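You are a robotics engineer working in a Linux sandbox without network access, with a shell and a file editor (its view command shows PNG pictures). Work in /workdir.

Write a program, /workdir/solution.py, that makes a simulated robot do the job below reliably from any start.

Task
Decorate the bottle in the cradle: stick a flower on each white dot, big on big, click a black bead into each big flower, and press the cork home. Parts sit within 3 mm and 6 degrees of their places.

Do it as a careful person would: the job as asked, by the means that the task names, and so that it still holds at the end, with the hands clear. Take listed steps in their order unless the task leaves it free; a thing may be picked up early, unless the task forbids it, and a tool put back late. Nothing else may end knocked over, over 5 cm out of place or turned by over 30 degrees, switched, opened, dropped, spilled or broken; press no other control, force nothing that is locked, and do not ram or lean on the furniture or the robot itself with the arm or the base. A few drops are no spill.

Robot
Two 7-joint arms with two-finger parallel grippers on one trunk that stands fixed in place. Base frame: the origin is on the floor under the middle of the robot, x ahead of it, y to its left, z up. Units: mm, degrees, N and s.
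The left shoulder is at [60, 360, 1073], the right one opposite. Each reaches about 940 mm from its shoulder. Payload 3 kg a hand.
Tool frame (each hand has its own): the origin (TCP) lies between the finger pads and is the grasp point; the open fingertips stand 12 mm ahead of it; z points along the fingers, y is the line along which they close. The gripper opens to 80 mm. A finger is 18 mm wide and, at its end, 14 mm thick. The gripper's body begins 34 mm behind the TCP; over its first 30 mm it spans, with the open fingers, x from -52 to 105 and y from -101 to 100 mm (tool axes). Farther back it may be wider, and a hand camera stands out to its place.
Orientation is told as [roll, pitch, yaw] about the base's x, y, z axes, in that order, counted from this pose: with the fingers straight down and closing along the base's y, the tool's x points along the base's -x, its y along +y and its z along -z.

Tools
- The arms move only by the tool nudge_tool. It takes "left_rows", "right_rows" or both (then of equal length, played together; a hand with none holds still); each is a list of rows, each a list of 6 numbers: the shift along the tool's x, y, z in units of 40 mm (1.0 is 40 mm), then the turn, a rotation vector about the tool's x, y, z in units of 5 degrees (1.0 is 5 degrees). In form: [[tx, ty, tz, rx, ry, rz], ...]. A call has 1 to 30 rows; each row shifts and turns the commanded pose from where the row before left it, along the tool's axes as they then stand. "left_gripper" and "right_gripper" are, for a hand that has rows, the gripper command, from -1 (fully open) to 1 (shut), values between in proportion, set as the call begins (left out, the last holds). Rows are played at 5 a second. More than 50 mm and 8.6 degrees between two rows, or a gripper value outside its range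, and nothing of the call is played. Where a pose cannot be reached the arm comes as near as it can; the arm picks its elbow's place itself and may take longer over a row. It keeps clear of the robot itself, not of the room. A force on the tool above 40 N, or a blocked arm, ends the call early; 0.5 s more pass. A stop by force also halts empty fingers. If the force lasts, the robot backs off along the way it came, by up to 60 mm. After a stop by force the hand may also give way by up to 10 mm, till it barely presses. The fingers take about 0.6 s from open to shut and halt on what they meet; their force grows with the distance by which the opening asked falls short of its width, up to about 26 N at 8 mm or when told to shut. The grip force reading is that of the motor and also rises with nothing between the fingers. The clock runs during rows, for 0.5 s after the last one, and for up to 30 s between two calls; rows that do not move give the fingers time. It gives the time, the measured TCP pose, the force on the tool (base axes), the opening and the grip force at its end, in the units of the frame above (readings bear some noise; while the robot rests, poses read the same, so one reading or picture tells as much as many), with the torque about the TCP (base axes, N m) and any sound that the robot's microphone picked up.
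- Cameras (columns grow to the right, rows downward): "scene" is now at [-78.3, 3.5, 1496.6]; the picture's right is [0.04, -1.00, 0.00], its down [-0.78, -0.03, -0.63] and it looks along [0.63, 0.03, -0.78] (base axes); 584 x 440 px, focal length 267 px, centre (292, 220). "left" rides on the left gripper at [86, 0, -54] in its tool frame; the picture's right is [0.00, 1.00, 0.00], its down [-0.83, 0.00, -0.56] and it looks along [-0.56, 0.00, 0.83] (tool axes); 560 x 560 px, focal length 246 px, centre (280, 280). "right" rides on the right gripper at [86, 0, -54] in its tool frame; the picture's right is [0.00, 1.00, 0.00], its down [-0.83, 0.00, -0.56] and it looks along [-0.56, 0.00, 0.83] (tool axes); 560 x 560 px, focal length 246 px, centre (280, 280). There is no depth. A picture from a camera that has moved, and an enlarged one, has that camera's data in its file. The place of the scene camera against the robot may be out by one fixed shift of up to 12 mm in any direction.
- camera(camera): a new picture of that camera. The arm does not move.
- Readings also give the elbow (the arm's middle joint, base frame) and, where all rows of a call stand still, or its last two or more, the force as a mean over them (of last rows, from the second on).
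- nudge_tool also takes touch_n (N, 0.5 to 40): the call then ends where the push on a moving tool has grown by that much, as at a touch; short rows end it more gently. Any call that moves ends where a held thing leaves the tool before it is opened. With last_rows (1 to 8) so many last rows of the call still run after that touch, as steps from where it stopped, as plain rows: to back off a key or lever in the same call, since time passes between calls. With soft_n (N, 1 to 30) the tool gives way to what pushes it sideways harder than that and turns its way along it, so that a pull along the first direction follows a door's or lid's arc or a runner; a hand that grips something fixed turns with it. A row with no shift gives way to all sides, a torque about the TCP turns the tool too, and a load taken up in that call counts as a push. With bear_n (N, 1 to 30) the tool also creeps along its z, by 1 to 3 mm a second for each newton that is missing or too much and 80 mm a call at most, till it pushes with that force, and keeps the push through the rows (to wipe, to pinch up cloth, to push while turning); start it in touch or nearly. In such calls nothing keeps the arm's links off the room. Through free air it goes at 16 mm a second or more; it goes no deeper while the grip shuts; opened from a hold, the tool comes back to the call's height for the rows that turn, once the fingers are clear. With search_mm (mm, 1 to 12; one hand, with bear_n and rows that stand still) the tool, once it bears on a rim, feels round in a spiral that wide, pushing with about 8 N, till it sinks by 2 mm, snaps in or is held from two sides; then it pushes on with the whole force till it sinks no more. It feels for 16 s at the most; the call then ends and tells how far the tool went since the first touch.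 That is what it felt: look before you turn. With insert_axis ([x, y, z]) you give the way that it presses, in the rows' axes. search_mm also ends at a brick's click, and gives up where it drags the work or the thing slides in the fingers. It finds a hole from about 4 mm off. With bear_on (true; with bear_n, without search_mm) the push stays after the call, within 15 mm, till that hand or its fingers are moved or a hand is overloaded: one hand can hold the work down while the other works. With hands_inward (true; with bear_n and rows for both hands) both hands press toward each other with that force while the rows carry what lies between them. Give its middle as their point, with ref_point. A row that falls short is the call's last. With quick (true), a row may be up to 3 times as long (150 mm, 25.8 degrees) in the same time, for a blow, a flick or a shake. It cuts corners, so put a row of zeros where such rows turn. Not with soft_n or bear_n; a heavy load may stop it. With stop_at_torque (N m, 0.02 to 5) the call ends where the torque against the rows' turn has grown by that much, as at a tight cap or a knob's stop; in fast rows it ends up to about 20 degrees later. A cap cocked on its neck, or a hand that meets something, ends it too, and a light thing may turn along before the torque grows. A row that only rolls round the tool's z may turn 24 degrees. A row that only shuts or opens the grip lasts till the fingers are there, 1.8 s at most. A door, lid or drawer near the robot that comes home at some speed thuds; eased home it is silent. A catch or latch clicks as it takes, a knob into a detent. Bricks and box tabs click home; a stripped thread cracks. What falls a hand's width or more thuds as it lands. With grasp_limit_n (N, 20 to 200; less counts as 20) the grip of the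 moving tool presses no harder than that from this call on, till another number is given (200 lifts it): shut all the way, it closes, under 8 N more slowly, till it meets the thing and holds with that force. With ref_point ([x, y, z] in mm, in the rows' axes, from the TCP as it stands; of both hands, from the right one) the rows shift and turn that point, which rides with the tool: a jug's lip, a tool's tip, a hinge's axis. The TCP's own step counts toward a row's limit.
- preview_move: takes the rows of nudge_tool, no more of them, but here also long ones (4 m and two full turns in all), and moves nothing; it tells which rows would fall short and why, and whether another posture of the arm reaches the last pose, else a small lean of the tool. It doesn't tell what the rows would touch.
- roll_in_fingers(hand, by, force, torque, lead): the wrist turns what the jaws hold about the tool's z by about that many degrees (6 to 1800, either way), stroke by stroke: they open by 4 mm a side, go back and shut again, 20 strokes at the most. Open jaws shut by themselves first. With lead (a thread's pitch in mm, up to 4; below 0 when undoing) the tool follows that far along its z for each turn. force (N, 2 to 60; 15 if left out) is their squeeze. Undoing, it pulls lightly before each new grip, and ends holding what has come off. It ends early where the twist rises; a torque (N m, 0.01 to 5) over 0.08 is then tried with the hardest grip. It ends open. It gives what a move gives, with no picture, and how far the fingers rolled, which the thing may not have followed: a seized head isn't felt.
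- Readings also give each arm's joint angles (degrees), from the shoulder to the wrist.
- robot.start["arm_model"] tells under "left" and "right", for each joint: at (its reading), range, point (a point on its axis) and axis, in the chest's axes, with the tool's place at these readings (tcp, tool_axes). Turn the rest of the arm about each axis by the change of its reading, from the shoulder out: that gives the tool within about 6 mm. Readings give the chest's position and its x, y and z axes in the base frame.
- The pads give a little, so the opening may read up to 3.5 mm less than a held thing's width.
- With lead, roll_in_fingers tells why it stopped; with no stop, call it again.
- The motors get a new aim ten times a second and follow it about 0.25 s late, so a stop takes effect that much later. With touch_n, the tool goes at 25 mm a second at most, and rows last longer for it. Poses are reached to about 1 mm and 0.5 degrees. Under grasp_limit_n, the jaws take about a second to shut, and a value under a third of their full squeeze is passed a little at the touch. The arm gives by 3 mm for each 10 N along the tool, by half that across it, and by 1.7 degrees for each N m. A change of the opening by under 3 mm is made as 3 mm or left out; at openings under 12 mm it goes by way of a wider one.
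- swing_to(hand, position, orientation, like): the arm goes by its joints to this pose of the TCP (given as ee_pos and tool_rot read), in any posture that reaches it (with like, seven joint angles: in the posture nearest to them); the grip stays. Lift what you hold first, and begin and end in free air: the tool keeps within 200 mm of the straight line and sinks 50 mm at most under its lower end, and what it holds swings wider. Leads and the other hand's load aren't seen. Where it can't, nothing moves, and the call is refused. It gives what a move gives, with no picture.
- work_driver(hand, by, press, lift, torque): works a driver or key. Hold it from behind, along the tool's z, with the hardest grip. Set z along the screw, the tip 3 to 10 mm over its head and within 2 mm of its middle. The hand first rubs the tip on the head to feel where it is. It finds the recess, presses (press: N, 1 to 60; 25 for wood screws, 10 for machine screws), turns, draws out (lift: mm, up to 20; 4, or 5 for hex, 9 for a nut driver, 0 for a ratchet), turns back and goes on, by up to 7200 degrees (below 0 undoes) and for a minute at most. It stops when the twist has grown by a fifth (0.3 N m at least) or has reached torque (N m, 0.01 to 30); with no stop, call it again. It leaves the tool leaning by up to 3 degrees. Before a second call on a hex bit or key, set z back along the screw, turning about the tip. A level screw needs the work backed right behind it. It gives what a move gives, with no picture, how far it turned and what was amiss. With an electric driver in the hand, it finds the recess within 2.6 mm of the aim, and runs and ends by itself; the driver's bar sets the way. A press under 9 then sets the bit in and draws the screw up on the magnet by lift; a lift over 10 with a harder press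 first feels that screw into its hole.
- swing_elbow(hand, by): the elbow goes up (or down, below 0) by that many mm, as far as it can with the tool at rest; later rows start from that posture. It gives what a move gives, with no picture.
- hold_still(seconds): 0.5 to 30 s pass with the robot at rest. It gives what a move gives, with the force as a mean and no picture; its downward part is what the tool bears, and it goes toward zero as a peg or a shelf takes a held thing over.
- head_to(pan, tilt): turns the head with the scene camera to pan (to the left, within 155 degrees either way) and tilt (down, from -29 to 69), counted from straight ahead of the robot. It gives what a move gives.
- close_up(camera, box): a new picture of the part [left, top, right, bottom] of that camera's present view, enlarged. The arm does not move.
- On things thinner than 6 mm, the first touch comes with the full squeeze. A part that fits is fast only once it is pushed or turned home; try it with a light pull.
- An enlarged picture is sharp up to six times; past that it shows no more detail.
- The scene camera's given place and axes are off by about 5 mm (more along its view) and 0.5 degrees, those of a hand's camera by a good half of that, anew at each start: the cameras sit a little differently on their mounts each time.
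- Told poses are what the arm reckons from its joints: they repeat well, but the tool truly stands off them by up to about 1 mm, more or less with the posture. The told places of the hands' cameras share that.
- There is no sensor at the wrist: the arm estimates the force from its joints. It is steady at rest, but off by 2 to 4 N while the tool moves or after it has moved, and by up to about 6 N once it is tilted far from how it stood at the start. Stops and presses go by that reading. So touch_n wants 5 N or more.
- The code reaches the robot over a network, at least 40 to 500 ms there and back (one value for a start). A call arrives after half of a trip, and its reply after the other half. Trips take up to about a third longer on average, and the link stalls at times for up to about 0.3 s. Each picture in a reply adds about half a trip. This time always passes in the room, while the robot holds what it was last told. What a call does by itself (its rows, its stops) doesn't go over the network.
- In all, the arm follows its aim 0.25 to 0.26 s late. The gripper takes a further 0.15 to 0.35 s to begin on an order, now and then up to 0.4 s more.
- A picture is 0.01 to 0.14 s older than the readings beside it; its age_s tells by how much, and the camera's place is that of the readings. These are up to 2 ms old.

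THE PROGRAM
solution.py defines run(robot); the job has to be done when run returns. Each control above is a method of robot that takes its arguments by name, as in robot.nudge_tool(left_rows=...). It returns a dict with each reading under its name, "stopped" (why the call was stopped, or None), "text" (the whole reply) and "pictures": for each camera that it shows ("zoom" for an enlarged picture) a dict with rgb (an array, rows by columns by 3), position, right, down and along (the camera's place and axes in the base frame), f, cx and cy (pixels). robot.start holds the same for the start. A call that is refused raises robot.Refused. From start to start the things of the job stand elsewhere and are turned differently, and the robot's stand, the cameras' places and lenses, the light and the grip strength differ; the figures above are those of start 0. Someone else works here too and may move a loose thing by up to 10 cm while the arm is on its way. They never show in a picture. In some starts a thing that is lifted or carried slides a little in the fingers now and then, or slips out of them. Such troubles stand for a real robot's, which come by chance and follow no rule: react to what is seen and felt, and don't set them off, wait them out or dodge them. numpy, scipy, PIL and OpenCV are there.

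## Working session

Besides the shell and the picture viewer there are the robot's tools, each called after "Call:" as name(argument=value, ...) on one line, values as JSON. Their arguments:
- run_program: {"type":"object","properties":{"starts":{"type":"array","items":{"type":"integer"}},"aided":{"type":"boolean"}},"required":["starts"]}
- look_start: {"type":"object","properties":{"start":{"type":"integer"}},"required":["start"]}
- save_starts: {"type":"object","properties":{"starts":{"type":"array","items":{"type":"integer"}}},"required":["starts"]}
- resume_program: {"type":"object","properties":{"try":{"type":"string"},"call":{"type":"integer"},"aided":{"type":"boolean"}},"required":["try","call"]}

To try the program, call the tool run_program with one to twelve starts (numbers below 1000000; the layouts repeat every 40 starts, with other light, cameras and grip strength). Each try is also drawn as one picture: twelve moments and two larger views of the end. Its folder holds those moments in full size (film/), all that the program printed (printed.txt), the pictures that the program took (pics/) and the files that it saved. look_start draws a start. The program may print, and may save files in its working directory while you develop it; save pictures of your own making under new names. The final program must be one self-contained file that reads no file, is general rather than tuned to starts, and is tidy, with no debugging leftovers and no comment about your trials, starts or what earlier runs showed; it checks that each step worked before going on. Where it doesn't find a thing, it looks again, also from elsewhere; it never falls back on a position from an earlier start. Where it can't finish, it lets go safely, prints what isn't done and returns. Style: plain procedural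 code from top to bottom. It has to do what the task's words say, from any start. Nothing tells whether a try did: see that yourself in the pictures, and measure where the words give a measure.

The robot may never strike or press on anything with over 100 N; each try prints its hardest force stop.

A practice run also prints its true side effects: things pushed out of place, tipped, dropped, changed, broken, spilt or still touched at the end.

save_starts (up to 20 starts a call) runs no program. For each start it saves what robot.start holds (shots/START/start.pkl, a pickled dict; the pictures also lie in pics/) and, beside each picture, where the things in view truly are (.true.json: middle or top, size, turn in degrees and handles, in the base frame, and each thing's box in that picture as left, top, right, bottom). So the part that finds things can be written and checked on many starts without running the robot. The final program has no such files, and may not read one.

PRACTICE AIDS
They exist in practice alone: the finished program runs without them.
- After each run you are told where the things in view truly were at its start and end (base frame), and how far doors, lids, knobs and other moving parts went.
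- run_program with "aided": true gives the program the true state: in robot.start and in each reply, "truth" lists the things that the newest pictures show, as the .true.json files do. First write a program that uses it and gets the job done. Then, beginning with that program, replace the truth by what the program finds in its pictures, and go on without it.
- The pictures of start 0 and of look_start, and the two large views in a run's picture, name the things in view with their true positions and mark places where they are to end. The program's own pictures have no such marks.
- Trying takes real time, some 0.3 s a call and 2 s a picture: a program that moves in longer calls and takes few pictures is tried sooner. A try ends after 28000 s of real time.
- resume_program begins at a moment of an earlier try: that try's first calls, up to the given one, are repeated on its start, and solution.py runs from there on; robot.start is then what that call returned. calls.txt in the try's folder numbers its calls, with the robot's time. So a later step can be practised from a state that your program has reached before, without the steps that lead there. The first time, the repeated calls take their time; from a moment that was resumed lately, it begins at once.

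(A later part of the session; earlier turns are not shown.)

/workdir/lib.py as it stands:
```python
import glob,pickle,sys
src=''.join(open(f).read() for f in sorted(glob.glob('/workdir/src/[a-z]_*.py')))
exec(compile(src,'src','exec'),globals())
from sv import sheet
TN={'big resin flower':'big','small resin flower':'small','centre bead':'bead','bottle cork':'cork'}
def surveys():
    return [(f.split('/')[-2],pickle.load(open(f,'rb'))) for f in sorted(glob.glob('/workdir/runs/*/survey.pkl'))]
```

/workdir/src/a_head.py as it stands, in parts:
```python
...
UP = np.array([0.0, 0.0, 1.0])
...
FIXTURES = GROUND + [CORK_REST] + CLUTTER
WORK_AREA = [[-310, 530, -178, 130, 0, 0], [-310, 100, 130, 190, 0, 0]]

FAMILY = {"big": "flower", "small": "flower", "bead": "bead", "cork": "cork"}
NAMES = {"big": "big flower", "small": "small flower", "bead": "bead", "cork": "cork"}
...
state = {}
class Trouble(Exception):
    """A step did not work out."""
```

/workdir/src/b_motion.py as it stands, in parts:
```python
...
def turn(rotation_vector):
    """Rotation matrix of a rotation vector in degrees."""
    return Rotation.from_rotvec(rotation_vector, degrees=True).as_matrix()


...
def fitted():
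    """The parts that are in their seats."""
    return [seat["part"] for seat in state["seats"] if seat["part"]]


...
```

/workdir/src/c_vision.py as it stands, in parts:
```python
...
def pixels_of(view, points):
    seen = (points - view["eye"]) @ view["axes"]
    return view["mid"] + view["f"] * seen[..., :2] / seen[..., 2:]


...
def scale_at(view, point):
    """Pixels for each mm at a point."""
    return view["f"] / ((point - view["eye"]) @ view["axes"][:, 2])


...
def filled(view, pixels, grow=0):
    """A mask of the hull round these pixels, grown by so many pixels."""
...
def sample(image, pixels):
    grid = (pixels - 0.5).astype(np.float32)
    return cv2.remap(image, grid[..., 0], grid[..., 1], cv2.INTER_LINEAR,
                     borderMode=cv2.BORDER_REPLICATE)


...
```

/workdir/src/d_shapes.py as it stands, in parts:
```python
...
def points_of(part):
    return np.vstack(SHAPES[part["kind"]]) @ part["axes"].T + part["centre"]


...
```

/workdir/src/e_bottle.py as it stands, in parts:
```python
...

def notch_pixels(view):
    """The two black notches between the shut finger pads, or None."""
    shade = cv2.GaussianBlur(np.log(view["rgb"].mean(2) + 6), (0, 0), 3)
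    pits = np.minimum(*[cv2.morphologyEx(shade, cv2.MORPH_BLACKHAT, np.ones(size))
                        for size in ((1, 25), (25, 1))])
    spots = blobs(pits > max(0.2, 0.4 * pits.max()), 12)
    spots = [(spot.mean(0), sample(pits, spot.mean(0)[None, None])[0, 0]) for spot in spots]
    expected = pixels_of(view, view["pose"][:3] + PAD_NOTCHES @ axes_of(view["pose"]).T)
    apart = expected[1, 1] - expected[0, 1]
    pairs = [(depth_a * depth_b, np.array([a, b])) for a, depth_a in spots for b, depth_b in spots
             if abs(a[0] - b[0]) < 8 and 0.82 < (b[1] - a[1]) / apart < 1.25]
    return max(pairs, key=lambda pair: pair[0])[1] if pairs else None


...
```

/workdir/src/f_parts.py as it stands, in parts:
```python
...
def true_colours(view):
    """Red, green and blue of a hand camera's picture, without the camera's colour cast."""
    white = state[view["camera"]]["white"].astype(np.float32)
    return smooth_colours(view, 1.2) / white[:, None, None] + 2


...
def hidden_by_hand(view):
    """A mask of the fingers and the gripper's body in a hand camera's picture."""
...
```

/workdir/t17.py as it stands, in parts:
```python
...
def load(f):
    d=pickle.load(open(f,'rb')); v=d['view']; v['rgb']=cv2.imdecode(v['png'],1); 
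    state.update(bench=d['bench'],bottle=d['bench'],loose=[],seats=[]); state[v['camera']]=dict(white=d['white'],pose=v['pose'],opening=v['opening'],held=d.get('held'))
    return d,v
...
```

```bash
cd /workdir; cat src/j_job.py dev/tools.py dev/full.py dev/exlib.py; cat t20.py
```

```text
# ---------------------------------------------------------------- the steps of the job

def set_flower(seat):
    """Lay a flower on the middle of its dot."""
    hand = fetch(seat)
    arm = state[hand]
    pose = bring(hand, seat)
    view = close_up(hand, seat["centre"], 20)
    dot, radius, seen = find_circle(view, smooth_colours(view)[0], seat["centre"], seat["radius"], 4)
    print('   dot', (dot - seat["centre"]).round(1), round(radius, 1), round(seen, 2))  # DEV
    if seen < 0.5 or abs(radius - seat["radius"]) > 1:
        raise Trouble("the dot is not where it was")
    pose = seated(hand, dict(seat, centre=dot), pose)
    aim = dot + UP * SHOULDER[seat["kind"]]
    for _ in range(3):
        move(hand, [shifted(pose, UP * 20), shifted(pose, UP * 9)], step=8)
        move(hand, [shifted(pose, UP * 4)], step=3)
        creep(hand, shifted(pose, -4 * UP), 6)
        check_grip(hand)
        flower = in_room(arm["held"], arm["pose"])
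        flower["centre"][2] = aim[2]
        view = close_up(hand, aim, 20)
        dump('contact', view, part=flower, aim=aim)  # DEV
        flower = fit_part(flower, [view], (2, 2, 0.1, 1, 1, 5))
        miss = (flower["centre"] - aim) * [1, 1, 0]
        log('contact', flower, off=(arm["pose"] - pose).round(1), miss=miss.round(1))  # DEV
        if np.linalg.norm(miss) < 1.2:
            break
        pose = shifted(pose, (arm["pose"][:3] - pose[:3]) * [1, 1, 0] - miss)
        rise(hand, 8)
    let_go(hand)
    flower = fit_part(flower, [close_up(hand, aim, 22)], (3, 3, 0.1, 1, 1, 10))
    log('released', flower, miss=(flower["centre"] - aim).round(1))  # DEV
    if flower["match"] < 0.45 or np.linalg.norm(flower["centre"] - aim) > 2.2:
        raise Trouble("the flower did not stay on the middle of its dot")
    seat["part"] = dict(flower, centre=flower["centre"] + seat["centre"] - dot)


def set_bead(seat):
    """Stand a bead in the hole of a big flower."""
    hand = fetch(seat)
    arm = state[hand]
    for _ in range(3):
        pose = bring(hand, seat)
        view = close_up(hand, seat["centre"], 20)
        flower = fit_part(seat["under"]["part"], [view], (3, 3, 0.1, 0.5, 0.5, 5))
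        top = flower["centre"] + UP * SHOULDER["big"]
        hole, radius, seen = find_circle(view, -smooth_colours(view)[1], top, 2.8, 1.2)
        log('hole', flower, off=(hole - top).round(2), r=round(radius, 2), seen=seen)  # DEV
        if seen < 0.6 or abs(radius - 2.8) > 0.7:
            raise Trouble("the hole of the flower is not where it was")
        pose = seated(hand, dict(seat, centre=hole), pose)
        move(hand, [shifted(pose, UP * 22), shifted(pose, UP * 13)], step=8)
        move(hand, [shifted(pose, UP * 7)], step=3)
        touched = creep(hand, pose, 6)
        check_grip(hand)
        height = in_room(arm["held"], arm["pose"])["centre"][2] - SHOULDER["bead"] - hole[2]
        print('   in', touched, (arm["pose"] - pose).round(1), pose.round(), 'height %.1f' % height)  # DEV
        dump('beadin', close_up(hand, hole, 20), held=arm["held"], hole=hole); truth('bead', hole)  # DEV
        if height < 4.6:
            let_go(hand)
            middle = seat["under"]["part"]["centre"] + UP * (SHOULDER["big"] + SHOULDER["bead"] + 1)
            seat["part"] = {"kind": "bead", "centre": middle, "axes": np.eye(3), "sure": 9, "sunk": True}
            return
        rise(hand, 15)
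    raise Trouble("the stem of the bead did not find the hole")


def set_cork(seat):
    """Put the cork into the neck and push it in, while the other hand backs the cradle."""
    hand = fetch(seat)
    arm, outward = state[hand], seat["axes"][:, 2]
    pose = bring(hand, seat)
    close_up(hand, seat["centre"], 30)  # DEV
    brace(other_hand(hand))
    look_at_held(hand)
    pose = seated(hand, seat, pose)
    move(hand, [shifted(pose, outward * 24), shifted(pose, outward * 19)], step=3)
    arm["idle force"] = arm["force"]
    touched = creep(hand, shifted(pose, outward * 7), 10)
    print('   in', touched, ((arm["pose"] - pose)[:3] @ state["bench"]["axes"]).round(1), arm["force"])  # DEV
    close_up(hand, seat["centre"], 40); truth('cork', seat["centre"])  # DEV
    if (arm["pose"] - pose)[:3] @ outward > 11:
        move(hand, [shifted(pose, outward * 24)], step=5)
        raise Trouble("the cork did not find the neck")
    bear(hand, -outward, 30, 30)
    bear(hand, -outward, 4, 15)
    close_up(hand, seat["centre"], 40); truth('cork', seat["centre"]); truth('bottle', seat["centre"])  # DEV
    cork = in_room(arm["held"], arm["pose"])
    let_go(hand)
    seat["part"] = dict(cork, centre=seat["centre"] + outward * SHOULDER["cork"], sunk=True)
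    seat["home"] = state["snapped"]


def press_home(seat):
    """Press a part that is in its seat till it is fast."""
    part, outward = seat["part"], seat["axes"][:, 2]
    hand = state["busy"] if state["busy"] in seat["hands"] else seat["hands"][0]
    make_room_for(hand)
    top = part["centre"] + outward * SHAPES[part["kind"]][0][:, 2].max()
    if part["kind"] == "cork":
        brace(other_hand(hand))
    force, seconds = (20, 3) if FAMILY[part["kind"]] == "flower" else (30, 0.5)
    depth = press(hand, top, -outward, force, seconds, part)
    print('   pressed %.1f' % depth, state["snapped"])  # DEV
    if FAMILY[part["kind"]] == "flower":
        seat["home"] = abs(depth) < 2
    else:
        seat["home"] = state["snapped"]


def check_work():
    """Look at the bottle from above: where it lies now, and which parts are still in place."""
    hand = state["busy"]
    for _ in range(2):
        middle = state["bottle"]["centre"]
        if not face(hand, middle + UP * BOTTLE_TOP, 230):
            raise Trouble("the hand cannot get a view of the bottle")
        view = close_up(hand, middle, 150)
        fits = [fit_shape(state["bottle"], [outline_of(view, patch)], (50, 50, 0.01))
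                for patch in blue_patches(view, 3000)[:2]]
        bottle = min(fits, key=lambda fit: fit["misfit"], default=None)
        if bottle and bottle["misfit"] < 2:
            break
        park(hand)
        rough = find_bottle()
        follow(dict(rough, centre=np.r_[rough["centre"][:2], middle[2]]))
    else:
        raise Trouble("the bottle was lost from sight")
    follow(bottle)
    dump('check', view, bottle=bottle, seats=state["seats"])  # DEV
    print('  check p%d' % NP[0], to_bench(bottle["centre"]).round(1), 'yaw %.1f misfit %.2f' % (np.degrees(np.arctan2(*(state["bench"]["axes"].T @ bottle["axes"])[1::-1, 0])), bottle["misfit"])); truth('bottle', bottle["centre"])  # DEV
    if gap_between(bottle, state["bench"]) > 9:
        for side in state["hands"]:
            height = state[side]["bench"]["centre"][2]
            state[side]["bench"] = dict(bottle, centre=np.r_[bottle["centre"][:2], height])
        state["bench"] = state[hand]["bench"]
    for seat in state["seats"]:
        if seat["part"]:
            seen = fit_part(seat["part"], [view], (3, 3, 0.1, 0.5, 0.5, 5))
            off = gap_between(seen, seat)
            log(' seat', seen, off=((seen["centre"] - seat["centre"]) @ bottle["axes"]).round(1))  # DEV
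            seat["part"] = seen if seen["match"] > 0.3 else None
            if not seat["part"] or (seat["kind"] == "cork" and off > SHOULDER["cork"] + 2.5):
                seat["home"] = False


def free_hands():
    """After a mishap: lay down what a hand still holds, and lift the hands off the work."""
    for hand in sorted(HANDS, key=lambda side: bool(state[side]["held"])):
        arm = state[hand]
        try:
            if arm["held"]:
                state["last seen"] = arm["pose"][:3]
                check_grip(hand)
                rise(hand)
                lay_down(hand)
        except (Trouble, state["robot"].Refused) as trouble:
            print(trouble)
        if arm["held"]:
            creep(hand, shifted(arm["pose"], -UP * 150), 6)
            let_go(hand)
        elif to_bench(arm["pose"][:3])[2] < 60:
            go(hand, [shifted(arm["pose"], UP * 30)], step=10)


def list_seats():
    """The places that take a part, in the order of the job."""
    hands = state["hands"]
    dots = max((state[hand]["dots"] for hand in hands), key=len)
    middle = np.mean([dot["centre"] for dot in dots], 0)
    flowers = [{"kind": "big" if dot["radius"] > 8.5 else "small", "radius": dot["radius"], "hands": hands,
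                "centre": np.r_[dot["centre"][:2], from_bench(UP * BOTTLE_TOP)[2]], "axes": np.eye(3)}
               for dot in dots]
    flowers.sort(key=lambda seat: (seat["kind"], np.linalg.norm(seat["centre"] - middle)))
    beads = [{"kind": "bead", "under": seat, "hands": hands, "axes": np.eye(3),
              "centre": seat["centre"] + UP * 2 * SHOULDER["big"]} for seat in flowers if seat["kind"] == "big"]
    beads.sort(key=lambda seat: -to_bench(seat["centre"])[1])
    mouth = from_bench([MOUTH, 0, 0])
    cork = {"kind": "cork", "hands": [nearest_hand(mouth + 300 * unit(mouth - middle))], "centre": mouth,
            "axes": state["bench"]["axes"] @ turn([0, -90, 0])}
    seats = flowers + beads + [cork]
    for seat in seats:
        seat.update(part=None, home=False, tries=0, tried=[])
    return seats


def prepare(robot):
    """Find the bottle, calibrate the hands' cameras on it, and look over the bench."""
    state.clear()
    state.update(robot=robot, loose=[], seats=[], tried=[], snapped=False)
    for hand in HANDS:
        state[hand] = {"pose": np.zeros(6), "mount": np.zeros(9), "held": None}
    note(robot.start)
    for hand in HANDS:
        park(hand)
    state["bench"] = state["bottle"] = find_bottle()
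    state["hands"] = [hand for hand in HANDS if calibrate(hand) or calibrate(hand)]
    if not state["hands"]:
        raise Trouble("the bottle could not be measured")
    state["seats"] = list_seats()
    survey([-40], 150, 330)


def next_seat():
    for seat in state["seats"]:
        if not seat["home"] and seat["tries"] < 7 and seat.get("under", {"home": True})["home"]:
            return seat
    return None


def fill(seat):
    """One try at getting a part into a seat and fast there, with a look at the outcome."""
    state["tried"] = seat["tried"]
    seat["tries"] += 1
    state["snapped"] = False
    state["last seen"] = None
    try:
        if not seat["part"]:
            {"flower": set_flower, "bead": set_bead, "cork": set_cork}[FAMILY[seat["kind"]]](seat)
        if not seat["home"]:
            press_home(seat)
    except (Trouble, state["robot"].Refused) as trouble:
        print(f"{NAMES[seat['kind']]}: {trouble}")
        EV.append('%s:%s' % (seat["kind"], str(trouble)[:60]))  # DEV
        free_hands()
        check_work()
        if state["last seen"] is not None:
            look_over(nearest_hand(state["last seen"]), state["last seen"], 125, 280)
    else:
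        free_hands()
        check_work()


import pickle, time
TR=[]; NP=[0]; EV=[]; WHY=[]
TN={'big resin flower':'big','small resin flower':'small','centre bead':'bead','bottle cork':'cork','stem-painted bottle':'bottle','flower project board':'board'}
def spy(robot):
    for name in ('camera','close_up'):
        def f(_g=getattr(robot,name),**k):
            r=_g(**k); NP[0]+=1
            if r.get('truth'): TR[:]=r['truth']
            return r
        setattr(robot,name,f)
def true_near(kind,c):
    T=[t for t in TR if FAMILY.get(TN.get(t['name']),TN.get(t['name']))==FAMILY.get(kind,kind)]
    return min(T,key=lambda t:np.linalg.norm(np.array(t['centre'])-c)) if T else None
def truth(kind,c):
    t=true_near(kind,c)
    if t: print('   TRUE',kind,((np.array(t['centre'])-c)@state['bench']['axes']).round(1),'tilt',t['tilt'],'yaw',t['yaw'])
def log(tag,part,plan=None,was=None,now=None,**k):
    s='  %s p%d %s %s tilt %.0f m %.2f'%(tag,NP[0],part['kind'],to_bench(part['centre']).round().astype(int),tilt_of(part),part.get('match',0))
    t=true_near(part['kind'],part['centre'])
    if plan:
        s='  %s %s %s op %d cost %.1f c %s'%(tag,plan['hand'],plan['pose'].round().astype(int),plan['opening'],plan['cost'],in_hand(part,plan['pose'])['centre'].round(1))
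    elif t: s+=' err %s tt %d'%((part['centre']-part['axes'][:,2]*{'bead':2,'cork':8}.get(part['kind'],0)-t['centre']).round(1),t['tilt'])
    if was: s+=' c %s d %s dang %.1f'%(now['centre'].round(1),(now['centre']-was['centre']).round(1),angle_between(now['axes'][:,2],was['axes'][:,2]))
    print(s,*['%s %s'%kv for kv in k.items()])
def heard(r):
    for line in r['text'].splitlines():
        if line.startswith('heard'): print('   SOUND',line[:100],r.get('heard'))
    if r['stopped'] and 'as much as was asked' not in r['stopped']: print('   STOP',r['stopped'])
def dump(tag,view,**k):
    v={a:b for a,b in view.items() if a not in ('flower','bead','cork','hidden','rgb')}
    v['png']=cv2.imencode('.png',view['rgb'])[1]
    pickle.dump(dict(view=v,white=state[view['camera']]['white'],truth=list(TR),bench=state['bench'],**k),open('d_%03d_%s.pkl'%(NP[0],tag),'wb'))
def final_truth():
    T=[(TN.get(t['name']),t) for t in TR]
    b=[t for n,t in T if n=='bottle']
    if not b: return
    A=turn(UP*(b[0]['yaw']-90)); c=np.array(b[0]['centre'])
    D=np.array([(-14.3,-21.6),(31.8,-7.5),(-0.3,23.3),(66.6,-25.7),(46.6,27.3),(79.1,8.4)])
    out=[]
    for n,t in T:
        p=(np.array(t['centre'])-c)@A
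        if n=='cork': out.append('cork %s t%d y%d'%(p.round(1),t['tilt'],(t['yaw']-b[0]['yaw'])%360))
        elif n in('big','small','bead'): out.append('%s %.1f z%.0f t%d'%(n[:2],np.linalg.norm(D-p[:2],axis=1).min(),p[2],t['tilt']))
    print('FINAL',', '.join(out))
def run(robot):
    spy(robot); t0=time.time()
    prepare(robot)
    print('loose',[(p['kind'],to_bench(p['centre'])[:2].round().tolist()) for p in state['loose'] if p['sure']>SURE])
    while seat := next_seat():
        print('SEAT',seat['kind'],to_bench(seat['centre']).round(),'try',seat['tries'],'t',round(time.time()-t0))
        fill(seat)
    for h in HANDS: park(h)
    print('HOME',''.join(str(int(s['home'])) for s in state['seats']),'tries',[s['tries'] for s in state['seats']],EV)
    final_truth()
    print('real',round(time.time()-t0))
OUT=[]
def say(s):
    OUT.append(s); open('out.txt','a').write(s+'\n')
def rel(hand,seat):
    view=close_up(hand,seat['part']['centre'],40)
    f=true_near('small',seat['part']['centre']); b=true_near('bottle',seat['centre'])
    p=fit_part(seat['part'],[view],(3,3,0.1,1,1,20))
    if p['match']>0.4: seat['part']=p
    r=((np.array(f['centre'])-b['centre'])@turn(UP*(b['yaw']-90)))[:2]
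    return r,(f['yaw']-b['yaw'])%360,f['tilt'],((seat['part']['centre']-seat['dot'])@state['bench']['axes'])[:2]
def put(seat,du=0,dv=0,grip_force=0,touch=6,tilt=0):
    hand=fetch(seat); arm=state[hand]
    pose=bring(hand,seat)
    view = close_up(hand, seat["centre"], 20)
    dot=seat['dot']=find_circle(view, smooth_colours(view)[0], seat["centre"], seat["radius"], 5)[0]
    dot=dot+state['bench']['axes'][:,1]*dv*np.sign(to_bench(dot)[1])+state['bench']['axes'][:,0]*du
    pose=seated(hand,dict(seat,centre=dot,axes=turn(state['bench']['axes'][:,0]*tilt*np.sign(to_bench(dot)[1]))),pose)
    move(hand,[shifted(pose,UP*20),shifted(pose,UP*9)],step=8)
    move(hand,[shifted(pose,UP*4)],step=3)
    arm['idle force']=arm['force']
    if touch: creep(hand,shifted(pose,-4*UP),touch)
    else: move(hand,[shifted(pose,UP*1)],step=1)
    if grip_force:
        bear(hand,-UP,grip_force,10); note(state['robot'].hold_still(seconds=3)); bear(hand,-UP,5,10)
    f=in_room(arm['held'],arm['pose'])
    let_go(hand)
    seat['part']=dict(f,centre=np.r_[f['centre'][:2],dot[2]+4.5])
    return hand
def press_twist(hand,seat,F,s,twist=20,light=6):
    arm=state[hand]; top=seat['part']['centre']+UP*4.5
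    cands=[p for p,tip in touchings(hand,top,-UP,obstacles(seat['part'])) if abs(tip[0])<1]
    for pose in cands:
        if travel(hand,shifted(pose,14*UP),0,[pose]): break
    else: raise Trouble('no press pose')
    move(hand,[shifted(pose,4*UP)],step=3); arm['idle force']=arm['force']
    creep(hand,shifted(pose,-6*UP),5)
    felt=arm['force']-arm['idle force']
    if F:
        bear(hand,-UP,F,25)
        note(state['robot'].hold_still(seconds=s)); felt=arm['force']-arm['idle force']
    if twist:
        bear(hand,-UP,light,25)
        play(hand,[[0,0,0,0,0,twist/20]]*4+[STILL]*2)
    move(hand,[shifted(arm['pose'],14*UP)],step=4)
    return felt
def shove(hand,seat,d,far):
    arm=state[hand]; c=seat['part']['centre'].copy(); c[2]=seat['centre'][2]
    yaw=np.degrees(np.arctan2(d[1],d[0]))
    yaw+=180*round((arm['pose'][5]-yaw)/180)
    R=12.5+(13 if seat['kind']=='big' else 8.3)
    pose=pose_with(c-d*R+UP*2.5,np.array([0,0,12.]),0,0,yaw)
    if not travel(hand,shifted(pose,UP*25),0,[pose]): return np.nan
    move(hand,[pose],step=6); f0=arm['force']
    move(hand,[shifted(pose,d*(3.5+far))],step=1.5)
    f=-(arm['force']-f0)@d
    move(hand,[pose],step=4); rise(hand,25)
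    return f
def fmt(a): return '(%s)'%','.join('%.1f'%x for x in a)
def which():
    return int(np.argmin(np.abs(np.array([560,666,630,700])-state['bench']['centre'][0])))
def quiet():
    import builtins
    globals()['print']=lambda *a,**k: builtins.print(*a,**k,file=open('log.txt','a'))
S_=5
def surf(v): return 22*(1-np.abs(np.clip(v,-45,45)/50)**3.5)**(1/3.5)+0.2
def paint_plan(view,b,u0,u1,v0,v1):
    U,V=np.meshgrid(np.arange(u0,u1,1/S_),np.arange(v0,v1,1/S_))
    P=np.dstack([U,V,surf(V)])@b['axes'].T+b['centre']
    px=pixels_of(view,P)
    r,g,bl=[sample(c,px) for c in smooth_colours(view)]
    paint=cv2.GaussianBlur(np.clip((g+3)/(bl+3),0.3,1.1).astype(np.float32),(0,0),1.5)
    bad=((r>1.5*bl+10)&(r>30))|(px.min(2)<1)|(px.max(2)>len(view['rgb'])-2)|(sample(hidden_by_hand(view).astype(np.float32),px)>0)|(np.abs(V)>38)|(U>96)|(U<-42)
    return paint,cv2.dilate(bad.astype(np.uint8),np.ones((27,27)))==0
REF={}
def reference():
    hand=state['busy']; b=state['bottle']
    face(hand,b['centre']+UP*22+b['axes'][:,0]*30,170)
    view=close_up(hand,b['centre']+UP*22+b['axes'][:,0]*30,80)
    REF['paint']=paint_plan(view,b,-70,140,-80,80)[0]
    for seat in state['seats'][:6]:
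        c=seat['centre'].copy(); c[2]=b['centre'][2]+surf(to_bench(c)[1])
        dot=find_circle(view,smooth_colours(view)[0],c,seat['radius'],4)[0]
        seat['uv']=((dot-b['centre'])@b['axes'])[:2]
def where(hand,seat):
    b=state['bottle']; uv=np.round(seat['uv']).astype(int); R=40; M=7
    view=close_up(hand,seat['part']['centre'],42)
    paint,ok=paint_plan(view,b,uv[0]-R,uv[0]+R,uv[1]-R,uv[1]+R)
    i,j=(uv-R-M-[-70,-80])*S_
    ref=REF['paint'][j:j+2*(R+M)*S_,i:i+2*(R+M)*S_]
    sc=np.nan_to_num(cv2.matchTemplate(ref,paint,cv2.TM_CCOEFF_NORMED,mask=ok.astype(np.float32)),nan=-1,posinf=-1)
    sc=cv2.resize(sc,None,fx=5,fy=5,interpolation=cv2.INTER_CUBIC)
    y,x=np.unravel_index(sc.argmax(),sc.shape)
    moved=-((np.array([x,y])-2)/5/S_-M)
    p=fit_part(seat['part'],[view],(3,3,0.1,1,1,20))
    if p['match']>0.3: seat['part']=p
    at=((p['centre']-b['centre'])@b['axes'])[:2]
    spin=np.degrees(np.arctan2(*(b['axes'].T@p['axes'])[1::-1,0]))
    return dict(off=at-moved-seat['uv'],at=at,moved=moved,q=sc.max(),m=p['match'],spin=spin)
def nudge_test(hand,seat,prefer):
    arm=state[hand]; c=seat['part']['centre'].copy(); c[2]=seat['centre'][2]
    R=9+(14 if seat['kind']=='big' else 9)+1.5
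    u,v=state['bench']['axes'].T[:2]
    cands=[]
    for a in range(0,360,15):
        d=turn(UP*a)@prefer; yaw=np.degrees(np.arctan2(d[1],d[0]))+180
        for y in (yaw-720,yaw-360,yaw):
            if abs(y)<260: cands.append((pose_with(c-d*R+UP*2.5,np.array([0,0,12.]),0,0,y),d,min(a,360-a)/20))
    poses=np.array([k[0] for k in cands])
    cost=np.array([k[2] for k in cands])+np.where(clearance(poses,0,obstacles(seat['part']))>1.5,0,np.inf)+strain(hand,poses)
    for k in cheapest(cost,10):
        pose,d,_=cands[k]
        if travel(hand,shifted(pose,UP*18),0,[pose]): break
    else: return None,'no nudge pose'
    move(hand,[pose],step=5); f0=arm['force']; a=where(hand,seat); d2=(d@state['bottle']['axes'])[:2]
    for n in range(2,12):
        move(hand,[shifted(pose,d*(0.8+0.7*n))],step=1)
        z=where(hand,seat)
        if (z['at']-a['at'])@d2>1.3: break
    f=-(arm['force']-f0)@d
    move(hand,[shifted(arm['pose'],-2*d)],step=2); rise(hand,18)
    fl,sl=(z['at']-a['at'])@d2,(z['off']-a['off'])@d2
    stuck=sl<0.4*fl
    return stuck,'%s dir%s n%d moved %.1f slid %.1f f%.0f from%s q%.2f'%('STUCK' if stuck else 'loose',fmt(d2),n,fl,sl,f,fmt(a['off']),min(a['q'],z['q']))
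def gentle(hand,seat,F,s,tilt=0,off=0,lean=0):
    arm=state[hand]; top=seat['part']['centre']+UP*4.5
    u,v=state['bench']['axes'].T[:2]; side=np.sign(seat['uv'][1])
    ways=touchings(hand,top,-turn(u*tilt*side)@UP,obstacles(seat['part']))
    if off:
        ways=[(shifted(p,-v*side*off),t) for p,t in ways if abs(axes_of(p)[:,0]@v)>0.9]+ways
    if lean:
        P=np.array([pose_with(top+UP-v*side*1.5,np.array([-9*np.sign(p),0,12.]),0,p,y) for p in (lean,-lean) for y in range(-260,261,5)])
        P=P[np.abs(axes_of(P)[:,:,1]@u)>0.97]
        ways=[(P[k],0) for k in cheapest(pose_costs(hand,P,0,obstacles(seat['part'])),10)]
    for pose,tip in ways:
        if travel(hand,shifted(pose,12*UP),0,[pose]): break
    else: raise Trouble('no press pose')
    move(hand,[shifted(pose,4*UP)],step=3); arm['idle force']=arm['force']
    creep(hand,shifted(pose,-6*UP),5)
    bear(hand,-UP,F,25)
    note(state['robot'].hold_still(seconds=s)); felt=arm['force']-arm['idle force']
    move(hand,[shifted(arm['pose'],12*UP)],step=2)
    return 'xv%.1f felt%s'%(axes_of(pose)[:,0]@v*side,fmt(felt))
from t17 import *
import sys
S=4
U,V=np.meshgrid(np.arange(-40,100,1/S),np.arange(-38,38,1/S))
def surf(v): return 22*(1-np.abs(v/50)**3.5)**(1/3.5)+0.4
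def plan(v,b):
    P=np.dstack([U,V,surf(V)])@b['axes'].T+b['centre']
    px=pixels_of(v,P)
    return np.dstack([sample(c,px) for c in v['rgb'].astype(np.float32).transpose(2,0,1)])
for run in sys.argv[1:]:
    print(run); ref=None
    for f in sorted(glob.glob(f'runs/{run}/d_*check.pkl')):
        d,v=load(f); b=d['bottle']; im=plan(v,b)
        r,g,bl=im.transpose(2,0,1)
        paint=np.clip((g+3)/(bl+3),0.3,1.1).astype(np.float32)
        bad=cv2.dilate((r>0.6*bl+12).astype(np.uint8)&(r>40),np.ones((17,17)))
        paint=cv2.GaussianBlur(paint,(0,0),2); paint[bad>0]=np.median(paint)
        if ref is None:
            ref=paint; refbad=bad
            w=(r>0.72*bl)&(bl>0.8*r)&(r>80)
            dots=[np.array([-40,-38])+(s.mean(0)-0.5)/S for s in blobs(w,500)]
            print(' dots',np.round(dots,1).tolist())
        W=np.eye(2,3,dtype=np.float32)
        try: cc,W=cv2.findTransformECC(ref,paint,W,cv2.MOTION_EUCLIDEAN,(3,100,1e-5),(1-bad).astype(np.uint8),5)
        except Exception as e: print('fail'); continue
        row=[]
        for dot in dots:
            q=(W@np.r_[(dot-[-40,-38])*S,1])/S+[-40,-38]
            cell='     .     '
            for s in d['seats']:
                if s['part'] and FAMILY[s['kind']]=='flower':
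                    if np.linalg.norm(((s['centre']-b['centre'])@b['axes'])[:2]-q)<6:
                        p=fit_part(s['part'],[v],(3,3,0.1,.5,.5,5))
                        cell='%5.1f,%5.1f'%tuple(((p['centre']-b['centre'])@b['axes'])[:2]-q)
            row.append(cell)
        print(f[-13:-10],v['camera'][0],'cc %.2f'%cc,((W@[70*S,38*S,1])/S-[70,38]).round(1),'|'.join(row))
```

```bash
cd /workdir; cp -r src src_v2; cat t17.py | head -30; ls runs | tail -30; grep -h -E "pressed|SOUND|  in |seat .*cork" runs/021_start0/printed.txt | head -50; grep -c . runs/021_start0/printed.txt; python3 - <<'E'
import json,glob,collections
for s in (0,3,13,25,31):
    f=glob.glob(f'shots/{s}/pics/*scene*.true.json')
    if f:
        T=json.load(open(f[0])); T=T if isinstance(T,list) else T.get('things',T)
        print(s,collections.Counter(t['name'] for t in T))
E
```

```text
from lib import *
import os
def load(f):
    d=pickle.load(open(f,'rb')); v=d['view']; v['rgb']=cv2.imdecode(v['png'],1); 
    state.update(bench=d['bench'],bottle=d['bench'],loose=[],seats=[]); state[v['camera']]=dict(white=d['white'],pose=v['pose'],opening=v['opening'],held=d.get('held'))
    return d,v
def tr(d,kind,c):
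    T=[t for t in d['truth'] if FAMILY.get(TN.get(t['name']))==FAMILY[kind]]
    return min(T,key=lambda t:np.linalg.norm(np.array(t['centre'])-c)) if T else None
if __name__=='__main__':
  ims=[]
  for f in sorted(glob.glob('runs/*/d_*held.pkl')):
    d,v=load(f); h=d['held']
    if h['kind']!=sys.argv[1]: continue
    p=in_room(h,v['pose']); t=tr(d,h['kind'],p['centre'])
    pointing = unit(h["axes"][:, 2] * [1, 0, 1]); sq=Rotation.align_vectors([pointing], [h["axes"][:, 2]])[0].as_matrix() @ h["axes"]
    p=in_room(dict(h,axes=sq),v['pose'])
    im=v['rgb'].copy()
    rings={'bead':[(3.4,6),(5.8,3.5),(5.8,-3.3)],'cork':[(13.8,9.5),(15.9,7.5),(15.9,-8.5),(8.5,-25.5)]}[h['kind']]
    for q in pixels_of(v,revolved(rings,40)@p['axes'].T+p['centre']): cv2.circle(im,tuple(int(a) for a in q),1,(255,0,0),-1)
    im=(255*(im/255.)**0.6).astype(np.uint8)
    ims.append(im[130:430,130:430] if h['kind']=='bead' else cv2.resize(im,(300,300)))
    print(f[5:],((p['centre']-p['axes'][:,2]*{'bead':2,'cork':8}[h['kind']]-t['centre'])@axes_of(v['pose'])).round(1),t['tilt'])
  while len(ims)%5: ims.append(0*ims[0])
  cv2.imwrite('/tmp/m.png',np.vstack([np.hstack(ims[i:i+5]) for i in range(0,len(ims),5)])[...,::-1])
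023_start3
023_start4
024_start3
024_start4
025_start0
025_start24
025_start3
025_start4
026_start0
026_start24
026_start3
026_start4
027_start0
027_start24
027_start3
027_start4
028_start0
028_start24
028_start3
028_start4
029_start3
029_start4
030_start3
031_start3
032_start0
032_start3
032_start4
033_start0
033_start3
033_start4
   pressed -1.9 False
   pressed -0.9 False
   pressed -1.8 False
   pressed -0.7 False
   pressed -1.6 False
   pressed -0.7 False
   pressed -0.9 False
   in False [-0.   0.3  0.1 -0.5  0.1 -0.6] [578. 102. 834.  -0.  76.  84.] height 2.1
   SOUND heard: snap snap
   pressed -0.6 True
   in False [ 0.7  0.2 -0.3  2.7  0.1  2.7] [ 571.   42.  833.    0.   81. -138.] height -0.3
   SOUND heard: snap snap
   pressed -0.4 True
   in False [ 0.   0.1  0.1  0.9 -0.1  1.1] [ 529.   64.  833.    0.   81. -132.] height 0.1
   SOUND heard: snap snap
   pressed -0.4 True
   in False [-6.9  0.1  0.6] [ 0.9 -0.1  0.6]
   SOUND heard: snap snap
   SOUND heard: pop pop
   seat p129 cork [-107   -1    0] tilt 90 m 0.69 err [ 0.6 -0.6 -0.5] tt 90 off [-10.9  -0.3  -0. ]
312
0 Counter({'big resin flower': 3, 'small resin flower': 3, 'centre bead': 2, 'bottle cork': 1, 'fan vanes': 1, 'stem-painted bottle': 1, 'test card': 1, 'flower project board': 1, 'banding wheel plate': 1, 'money plant': 1, 'banding wheel': 1})
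3 Counter({'big resin flower': 3, 'small resin flower': 3, 'centre bead': 3, 'bottle cork': 1, 'flower project board': 1, 'test card': 1, 'stem-painted bottle': 1, 'fan vanes': 1})
13 Counter({'big resin flower': 3, 'small resin flower': 3, 'centre bead': 3, 'bottle cork': 1, 'fan vanes': 1, 'test card': 1, 'fan': 1, 'stem-painted bottle': 1, 'fan speed dial': 1, 'banding wheel plate': 1})
25 Counter({'big resin flower': 3, 'small resin flower': 3, 'centre bead': 3, 'bottle cork': 1, 'stem-painted bottle': 1, 'test card': 1, 'flower project board': 1, 'fan vanes': 1, 'banding wheel plate': 1, 'banding wheel': 1})
31 Counter({'big resin flower': 3, 'small resin flower': 3, 'centre bead': 3, 'bottle cork': 1, 'stem-painted bottle': 1, 'flower project board': 1})
```

```bash
cd /workdir; cat lib.py; python3 - <<'E'
import re
s=open('src/e_bottle.py').read()
add='''def paint_level(across):
    """The height of the bottle's rounded top, so far from its middle line."""
    return 22.4 * (1 - np.abs(across / 50) ** 3.5) ** (1 / 3.5)


def painted_spot(seat):
    """The middle of a seat's dot, on the paint."""
    bottle = state["bottle"]
    across = (seat["centre"] - bottle["centre"]) @ bottle["axes"][:, 1]
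    return np.r_[seat["centre"][:2], bottle["centre"][2] + paint_level(across)]


def paint_plan(view, bottle):
    """The paint on the bottle's top, drawn to scale from a view, and how much of it shows."""
    top = np.dstack([PLAN_U, PLAN_V, paint_level(PLAN_V)]) @ bottle["axes"].T + bottle["centre"]
    pixels = pixels_of(view, top)
    hidden = hidden_by_hand(view).copy()
    for part in fitted():
        hidden |= filled(view, pixels_of(view, points_of(part)), 2.5 * scale_at(view, part["centre"]))
    red, green, blue = [sample(colour, pixels) for colour in true_colours(view)]
    shows = ((sample(hidden.astype(np.float32), pixels) == 0) & (red < 1.5 * blue + 10)
             & ((pixels > 2) & (pixels < len(hidden) - 2)).all(2)
             & ((top - view["eye"]) @ view["axes"][:, 2] > 20))
    return np.clip((green + 2) / (blue + 2), 0.3, 1.1), cv2.erode(shows.astype(np.float32), np.ones((5, 5)))


def by_its_paint(bottle, view):
    """The bottle, shifted and turned till its paint lies where the view shows it."""
    def detail(image, shows, blur):
        fine, coarse = [cv2.GaussianBlur(image * shows, (0, 0), width)
                        / (cv2.GaussianBlur(shows, (0, 0), width) + 1e-4) for width in (blur, 4 * blur)]
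        return (fine - coarse) / (np.std((fine - coarse)[shows > 0]) + 1e-6)

    for blur in (6, 6, 3, 3, 1.5, 1.5, 1.5):
        paint, shows = paint_plan(view, bottle)
        if shows.mean() < 0.05:
            raise Trouble("the paint of the bottle is not in sight")
        now, bare = detail(paint, shows, blur), detail(state["paint"], shows, blur)
        along_v, along_u = np.gradient((now + bare) / 2, PLAN_V[:, 0], PLAN_U[0])
        slopes = np.dstack([along_u, along_v, np.radians(PLAN_U * along_v - PLAN_V * along_u)])[shows > 0]
        errors = (bare - now)[shows > 0]
        u, v, yaw = np.linalg.solve(slopes.T @ slopes + np.eye(3), slopes.T @ errors)
        bottle = dict(bottle, centre=bottle["centre"] + bottle["axes"] @ [u, v, 0],
                      axes=turn(UP * yaw) @ bottle["axes"])
    return dict(bottle, match=np.mean((now * bare)[shows > 0]))


def notch_pixels(view):'''
s=s.replace('def notch_pixels(view):',add)
open('src/e_bottle.py','w').write(s)
s=open('src/a_head.py').read()
s=s.replace('''WORK_AREA = [[-310, 530, -178, 130, 0, 0], [-310, 100, 130, 190, 0, 0]]
''','''WORK_AREA = [[-310, 530, -178, 130, 0, 0], [-310, 100, 130, 190, 0, 0]]
PLAN_U, PLAN_V = np.meshgrid(np.arange(-36, 94, 0.4), np.arange(-37, 37, 0.4))
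''')
open('src/a_head.py','w').write(s)
E
cat > t21.py <<'E'
from t17 import *
import sys,time
for run in sys.argv[1:]:
    print(run); first=True
    for f in sorted(glob.glob(f'runs/{run}/d_*check.pkl')):
        d,v=load(f); b=d['bottle']; state['bottle']=b; state['seats']=d['seats']
        if first:
            p,sh=paint_plan(v,b); p[sh==0]=np.median(p); state['paint']=p; first=False
            cv2.imwrite('/tmp/m.png',np.vstack([p*230,sh*255]).astype(np.uint8))
        t=time.time()
        rs=[]
        for e in ([0,0,0],[3,-2,0],[-3,1,0]):
            b2=by_its_paint(dict(b,centre=b['centre']+e,axes=turn(UP*e[1]/2)@b['axes']),v); rs.append(b2)
        tb=[t for t in d['truth'] if TN.get(t['name'])=='bottle'][0]
        b2=rs[0]
        print(f[-13:-10],v['camera'][0],'m %.2f'%b2['match'],((b2['centre']-b['centre'])@b['axes']).round(1)[:2],'vs true',((b2['centre']-tb['centre'])@b['axes']).round(1)[:2],'yaw %.2f'%((np.degrees(np.arctan2(*b2['axes'][1::-1,0]))-tb['yaw']+90+180)%360-180),'conv',[round(float(np.linalg.norm(r['centre']-b2['centre'])),2) for r in rs[1:]],'%.1fs'%((time.time()-t)/3))
E
python3 t21.py 021_start0 021_start3 021_start4 021_start24
```

```text
import glob,pickle,sys
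src=''.join(open(f).read() for f in sorted(glob.glob('/workdir/src/[a-z]_*.py')))
exec(compile(src,'src','exec'),globals())
from sv import sheet
TN={'big resin flower':'big','small resin flower':'small','centre bead':'bead','bottle cork':'cork'}
def surveys():
    return [(f.split('/')[-2],pickle.load(open(f,'rb'))) for f in sorted(glob.glob('/workdir/runs/*/survey.pkl'))]
021_start0Traceback (most recent call last):
  File "/workdir/t21.py", line 14, in <module>
    tb=[t for t in d['truth'] if TN.get(t['name'])=='bottle'][0]
       ~~~~~~~~~~~~~~~~~~~~~~~~~~~~~~~~~~~~~~~~~~~~~~~~~~~~~~^^^
IndexError: list index out of range
```

```bash
cd /workdir; sed -i "s/if TN.get(t\['name'\])=='bottle'/if t['name']=='stem-painted bottle'/" t21.py; python3 t21.py 021_start0 021_start3 021_start4 021_start24
```

```text
021_start0
025 r m 1.00 [0. 0.] vs true [-0.9 -0.2] yaw -0.16 conv [0.0, 0.0] 0.1s
033 l m 0.99 [-0.6 -0.2] vs true [ 0.1 -0.1] yaw -0.22 conv [0.0, 0.0] 0.1s
042 r m 1.00 [ 0. -0.] vs true [-0.5  0.2] yaw -0.19 conv [0.0, 0.0] 0.1s
050 l m 0.99 [-0.8 -0.3] vs true [-0.6 -0.9] yaw -0.21 conv [0.0, 0.0] 0.1s
059 r m 0.99 [-1.  -0.1] vs true [-0.  -0.3] yaw -0.18 conv [0.0, 0.0] 0.1s
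064 r m 0.99 [-1. -0.] vs true [-0.1 -0.7] yaw -0.18 conv [0.0, 0.0] 0.1s
073 l m 0.99 [-0.8 -0.3] vs true [-0.2 -0.7] yaw -0.08 conv [0.0, 0.0] 0.1s
096 l m 0.99 [-0.7 -0.3] vs true [-0.7  0.2] yaw -0.05 conv [0.0, 0.0] 0.1s
103 l m 0.98 [-0.8 -0.1] vs true [-1.7 -0.5] yaw -0.05 conv [0.0, 0.0] 0.1s
110 l m 0.99 [-0.8 -0.3] vs true [-1.5 -0.4] yaw -0.09 conv [0.0, 0.0] 0.1s
120 l m 0.99 [-0.8 -0.3] vs true [-1.3 -0.7] yaw -0.03 conv [0.0, 0.0] 0.1s
129 l m 0.98 [-0.6 -0.2] vs true [-1.2 -0.6] yaw -0.01 conv [0.0, 0.0] 0.1s
021_start3
025 r m 1.00 [0. 0.] vs true [-1.   0.2] yaw 0.60 conv [0.0, 0.0] 0.1s
034 r m 0.99 [-0.1  0.1] vs true [-0.6  0.1] yaw 0.30 conv [0.0, 0.0] 0.1s
042 r m 1.00 [-0.1 -0. ] vs true [-1.2 -0.1] yaw 0.22 conv [0.0, 0.0] 0.1s
051 r m 1.00 [-0.1 -0. ] vs true [-1.   0.3] yaw 0.32 conv [0.0, 0.0] 0.1s
060 r m 0.99 [-0.2  0.2] vs true [-0.9  0.3] yaw 0.44 conv [0.0, 0.0] 0.1s
069 r m 0.98 [-0.2  0.1] vs true [-0.9  0.4] yaw 0.48 conv [0.0, 0.0] 0.1s
073 l m 0.98 [-0.3 -0. ] vs true [-0.8 -0.3] yaw 0.15 conv [0.0, 0.0] 0.1s
081 l m 0.98 [-0.2  0.2] vs true [-0.8 -0.6] yaw 0.17 conv [0.0, 0.0] 0.1s
088 l m 0.98 [-0.4 -0.1] vs true [-1.1 -0.7] yaw 0.27 conv [0.0, 0.0] 0.1s
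095 r m 0.98 [-0.2  0.2] vs true [-1.  -0.2] yaw 0.57 conv [0.0, 0.0] 0.1s
104 l m 0.98 [ 0.1 -0. ] vs true [-1.1 -0.1] yaw 0.32 conv [0.0, 0.0] 0.1s
021_start4
024 r m 1.00 [0. 0.] vs true [-0.6  0.2] yaw 0.21 conv [0.0, 0.0] 0.1s
032 r m 0.99 [-0.  0.] vs true [-0.5  0.1] yaw -0.04 conv [0.0, 0.0] 0.1s
040 r m 0.99 [-0.1  0. ] vs true [-1.1 -0.3] yaw -0.21 conv [0.0, 0.0] 0.1s
049 r m 0.99 [-0.1  0. ] vs true [-1.   0.3] yaw -0.11 conv [0.0, 0.0] 0.1s
057 r m 0.99 [-0.1 -0. ] vs true [-1.6 -0.2] yaw -0.00 conv [0.0, 0.0] 0.1s
068 l m 0.99 [-0.2 -0.1] vs true [-1.1 -0.8] yaw -0.05 conv [0.0, 0.0] 0.1s
075 l m 0.99 [-0.2 -0. ] vs true [-1.5 -0.8] yaw 0.17 conv [0.0, 0.0] 0.1s
082 r m 1.00 [-0.  -0.1] vs true [-0.8 -0.1] yaw 0.36 conv [0.0, 0.0] 0.1s
089 l m 0.99 [-0.2 -0.2] vs true [-0.8 -0.8] yaw 0.25 conv [0.0, 0.0] 0.1s
098 l m 0.99 [ 0.2 -0.2] vs true [-0.3 -0.4] yaw -0.20 conv [0.0, 0.0] 0.1s
021_start24
024 l m 1.00 [0. 0.] vs true [-1.1  0.5] yaw 0.41 conv [0.0, 0.0] 0.1s
033 l m 0.99 [-0.2  0.1] vs true [-1.1  0.7] yaw 0.13 conv [0.0, 0.0] 0.1s
041 l m 0.99 [-0. -0.] vs true [-0.9 -0.1] yaw 0.08 conv [0.0, 0.0] 0.1s
049 l m 0.99 [ 0.1 -0. ] vs true [-0.5 -0.1] yaw 0.18 conv [0.0, 0.0] 0.1s
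057 l m 0.99 [-0. -0.] vs true [-0.7  0.3] yaw 0.26 conv [0.0, 0.0] 0.1s
061 r m 0.96 [-0.5  0.6] vs true [-0.8  0.5] yaw 0.01 conv [0.0, 0.0] 0.1s
071 l m 0.97 [-0.2  0.2] vs true [-1.6  0.5] yaw 0.51 conv [0.0, 0.0] 0.1s
081 l m 0.97 [-0.2  0.1] vs true [-0.4  0.5] yaw 0.64 conv [0.0, 0.0] 0.1s
091 r m 0.96 [ 0.5 -0. ] vs true [-1.1  0.1] yaw 0.46 conv [0.0, 0.0] 0.1s
098 l m 0.99 [-0.1 -0.1] vs true [-1.1  0.6] yaw 0.16 conv [0.0, 0.0] 0.1s
107 l m 0.98 [ 0.4 -0.1] vs true [-0.7  0.1] yaw -0.04 conv [0.0, 0.0] 0.1s
```

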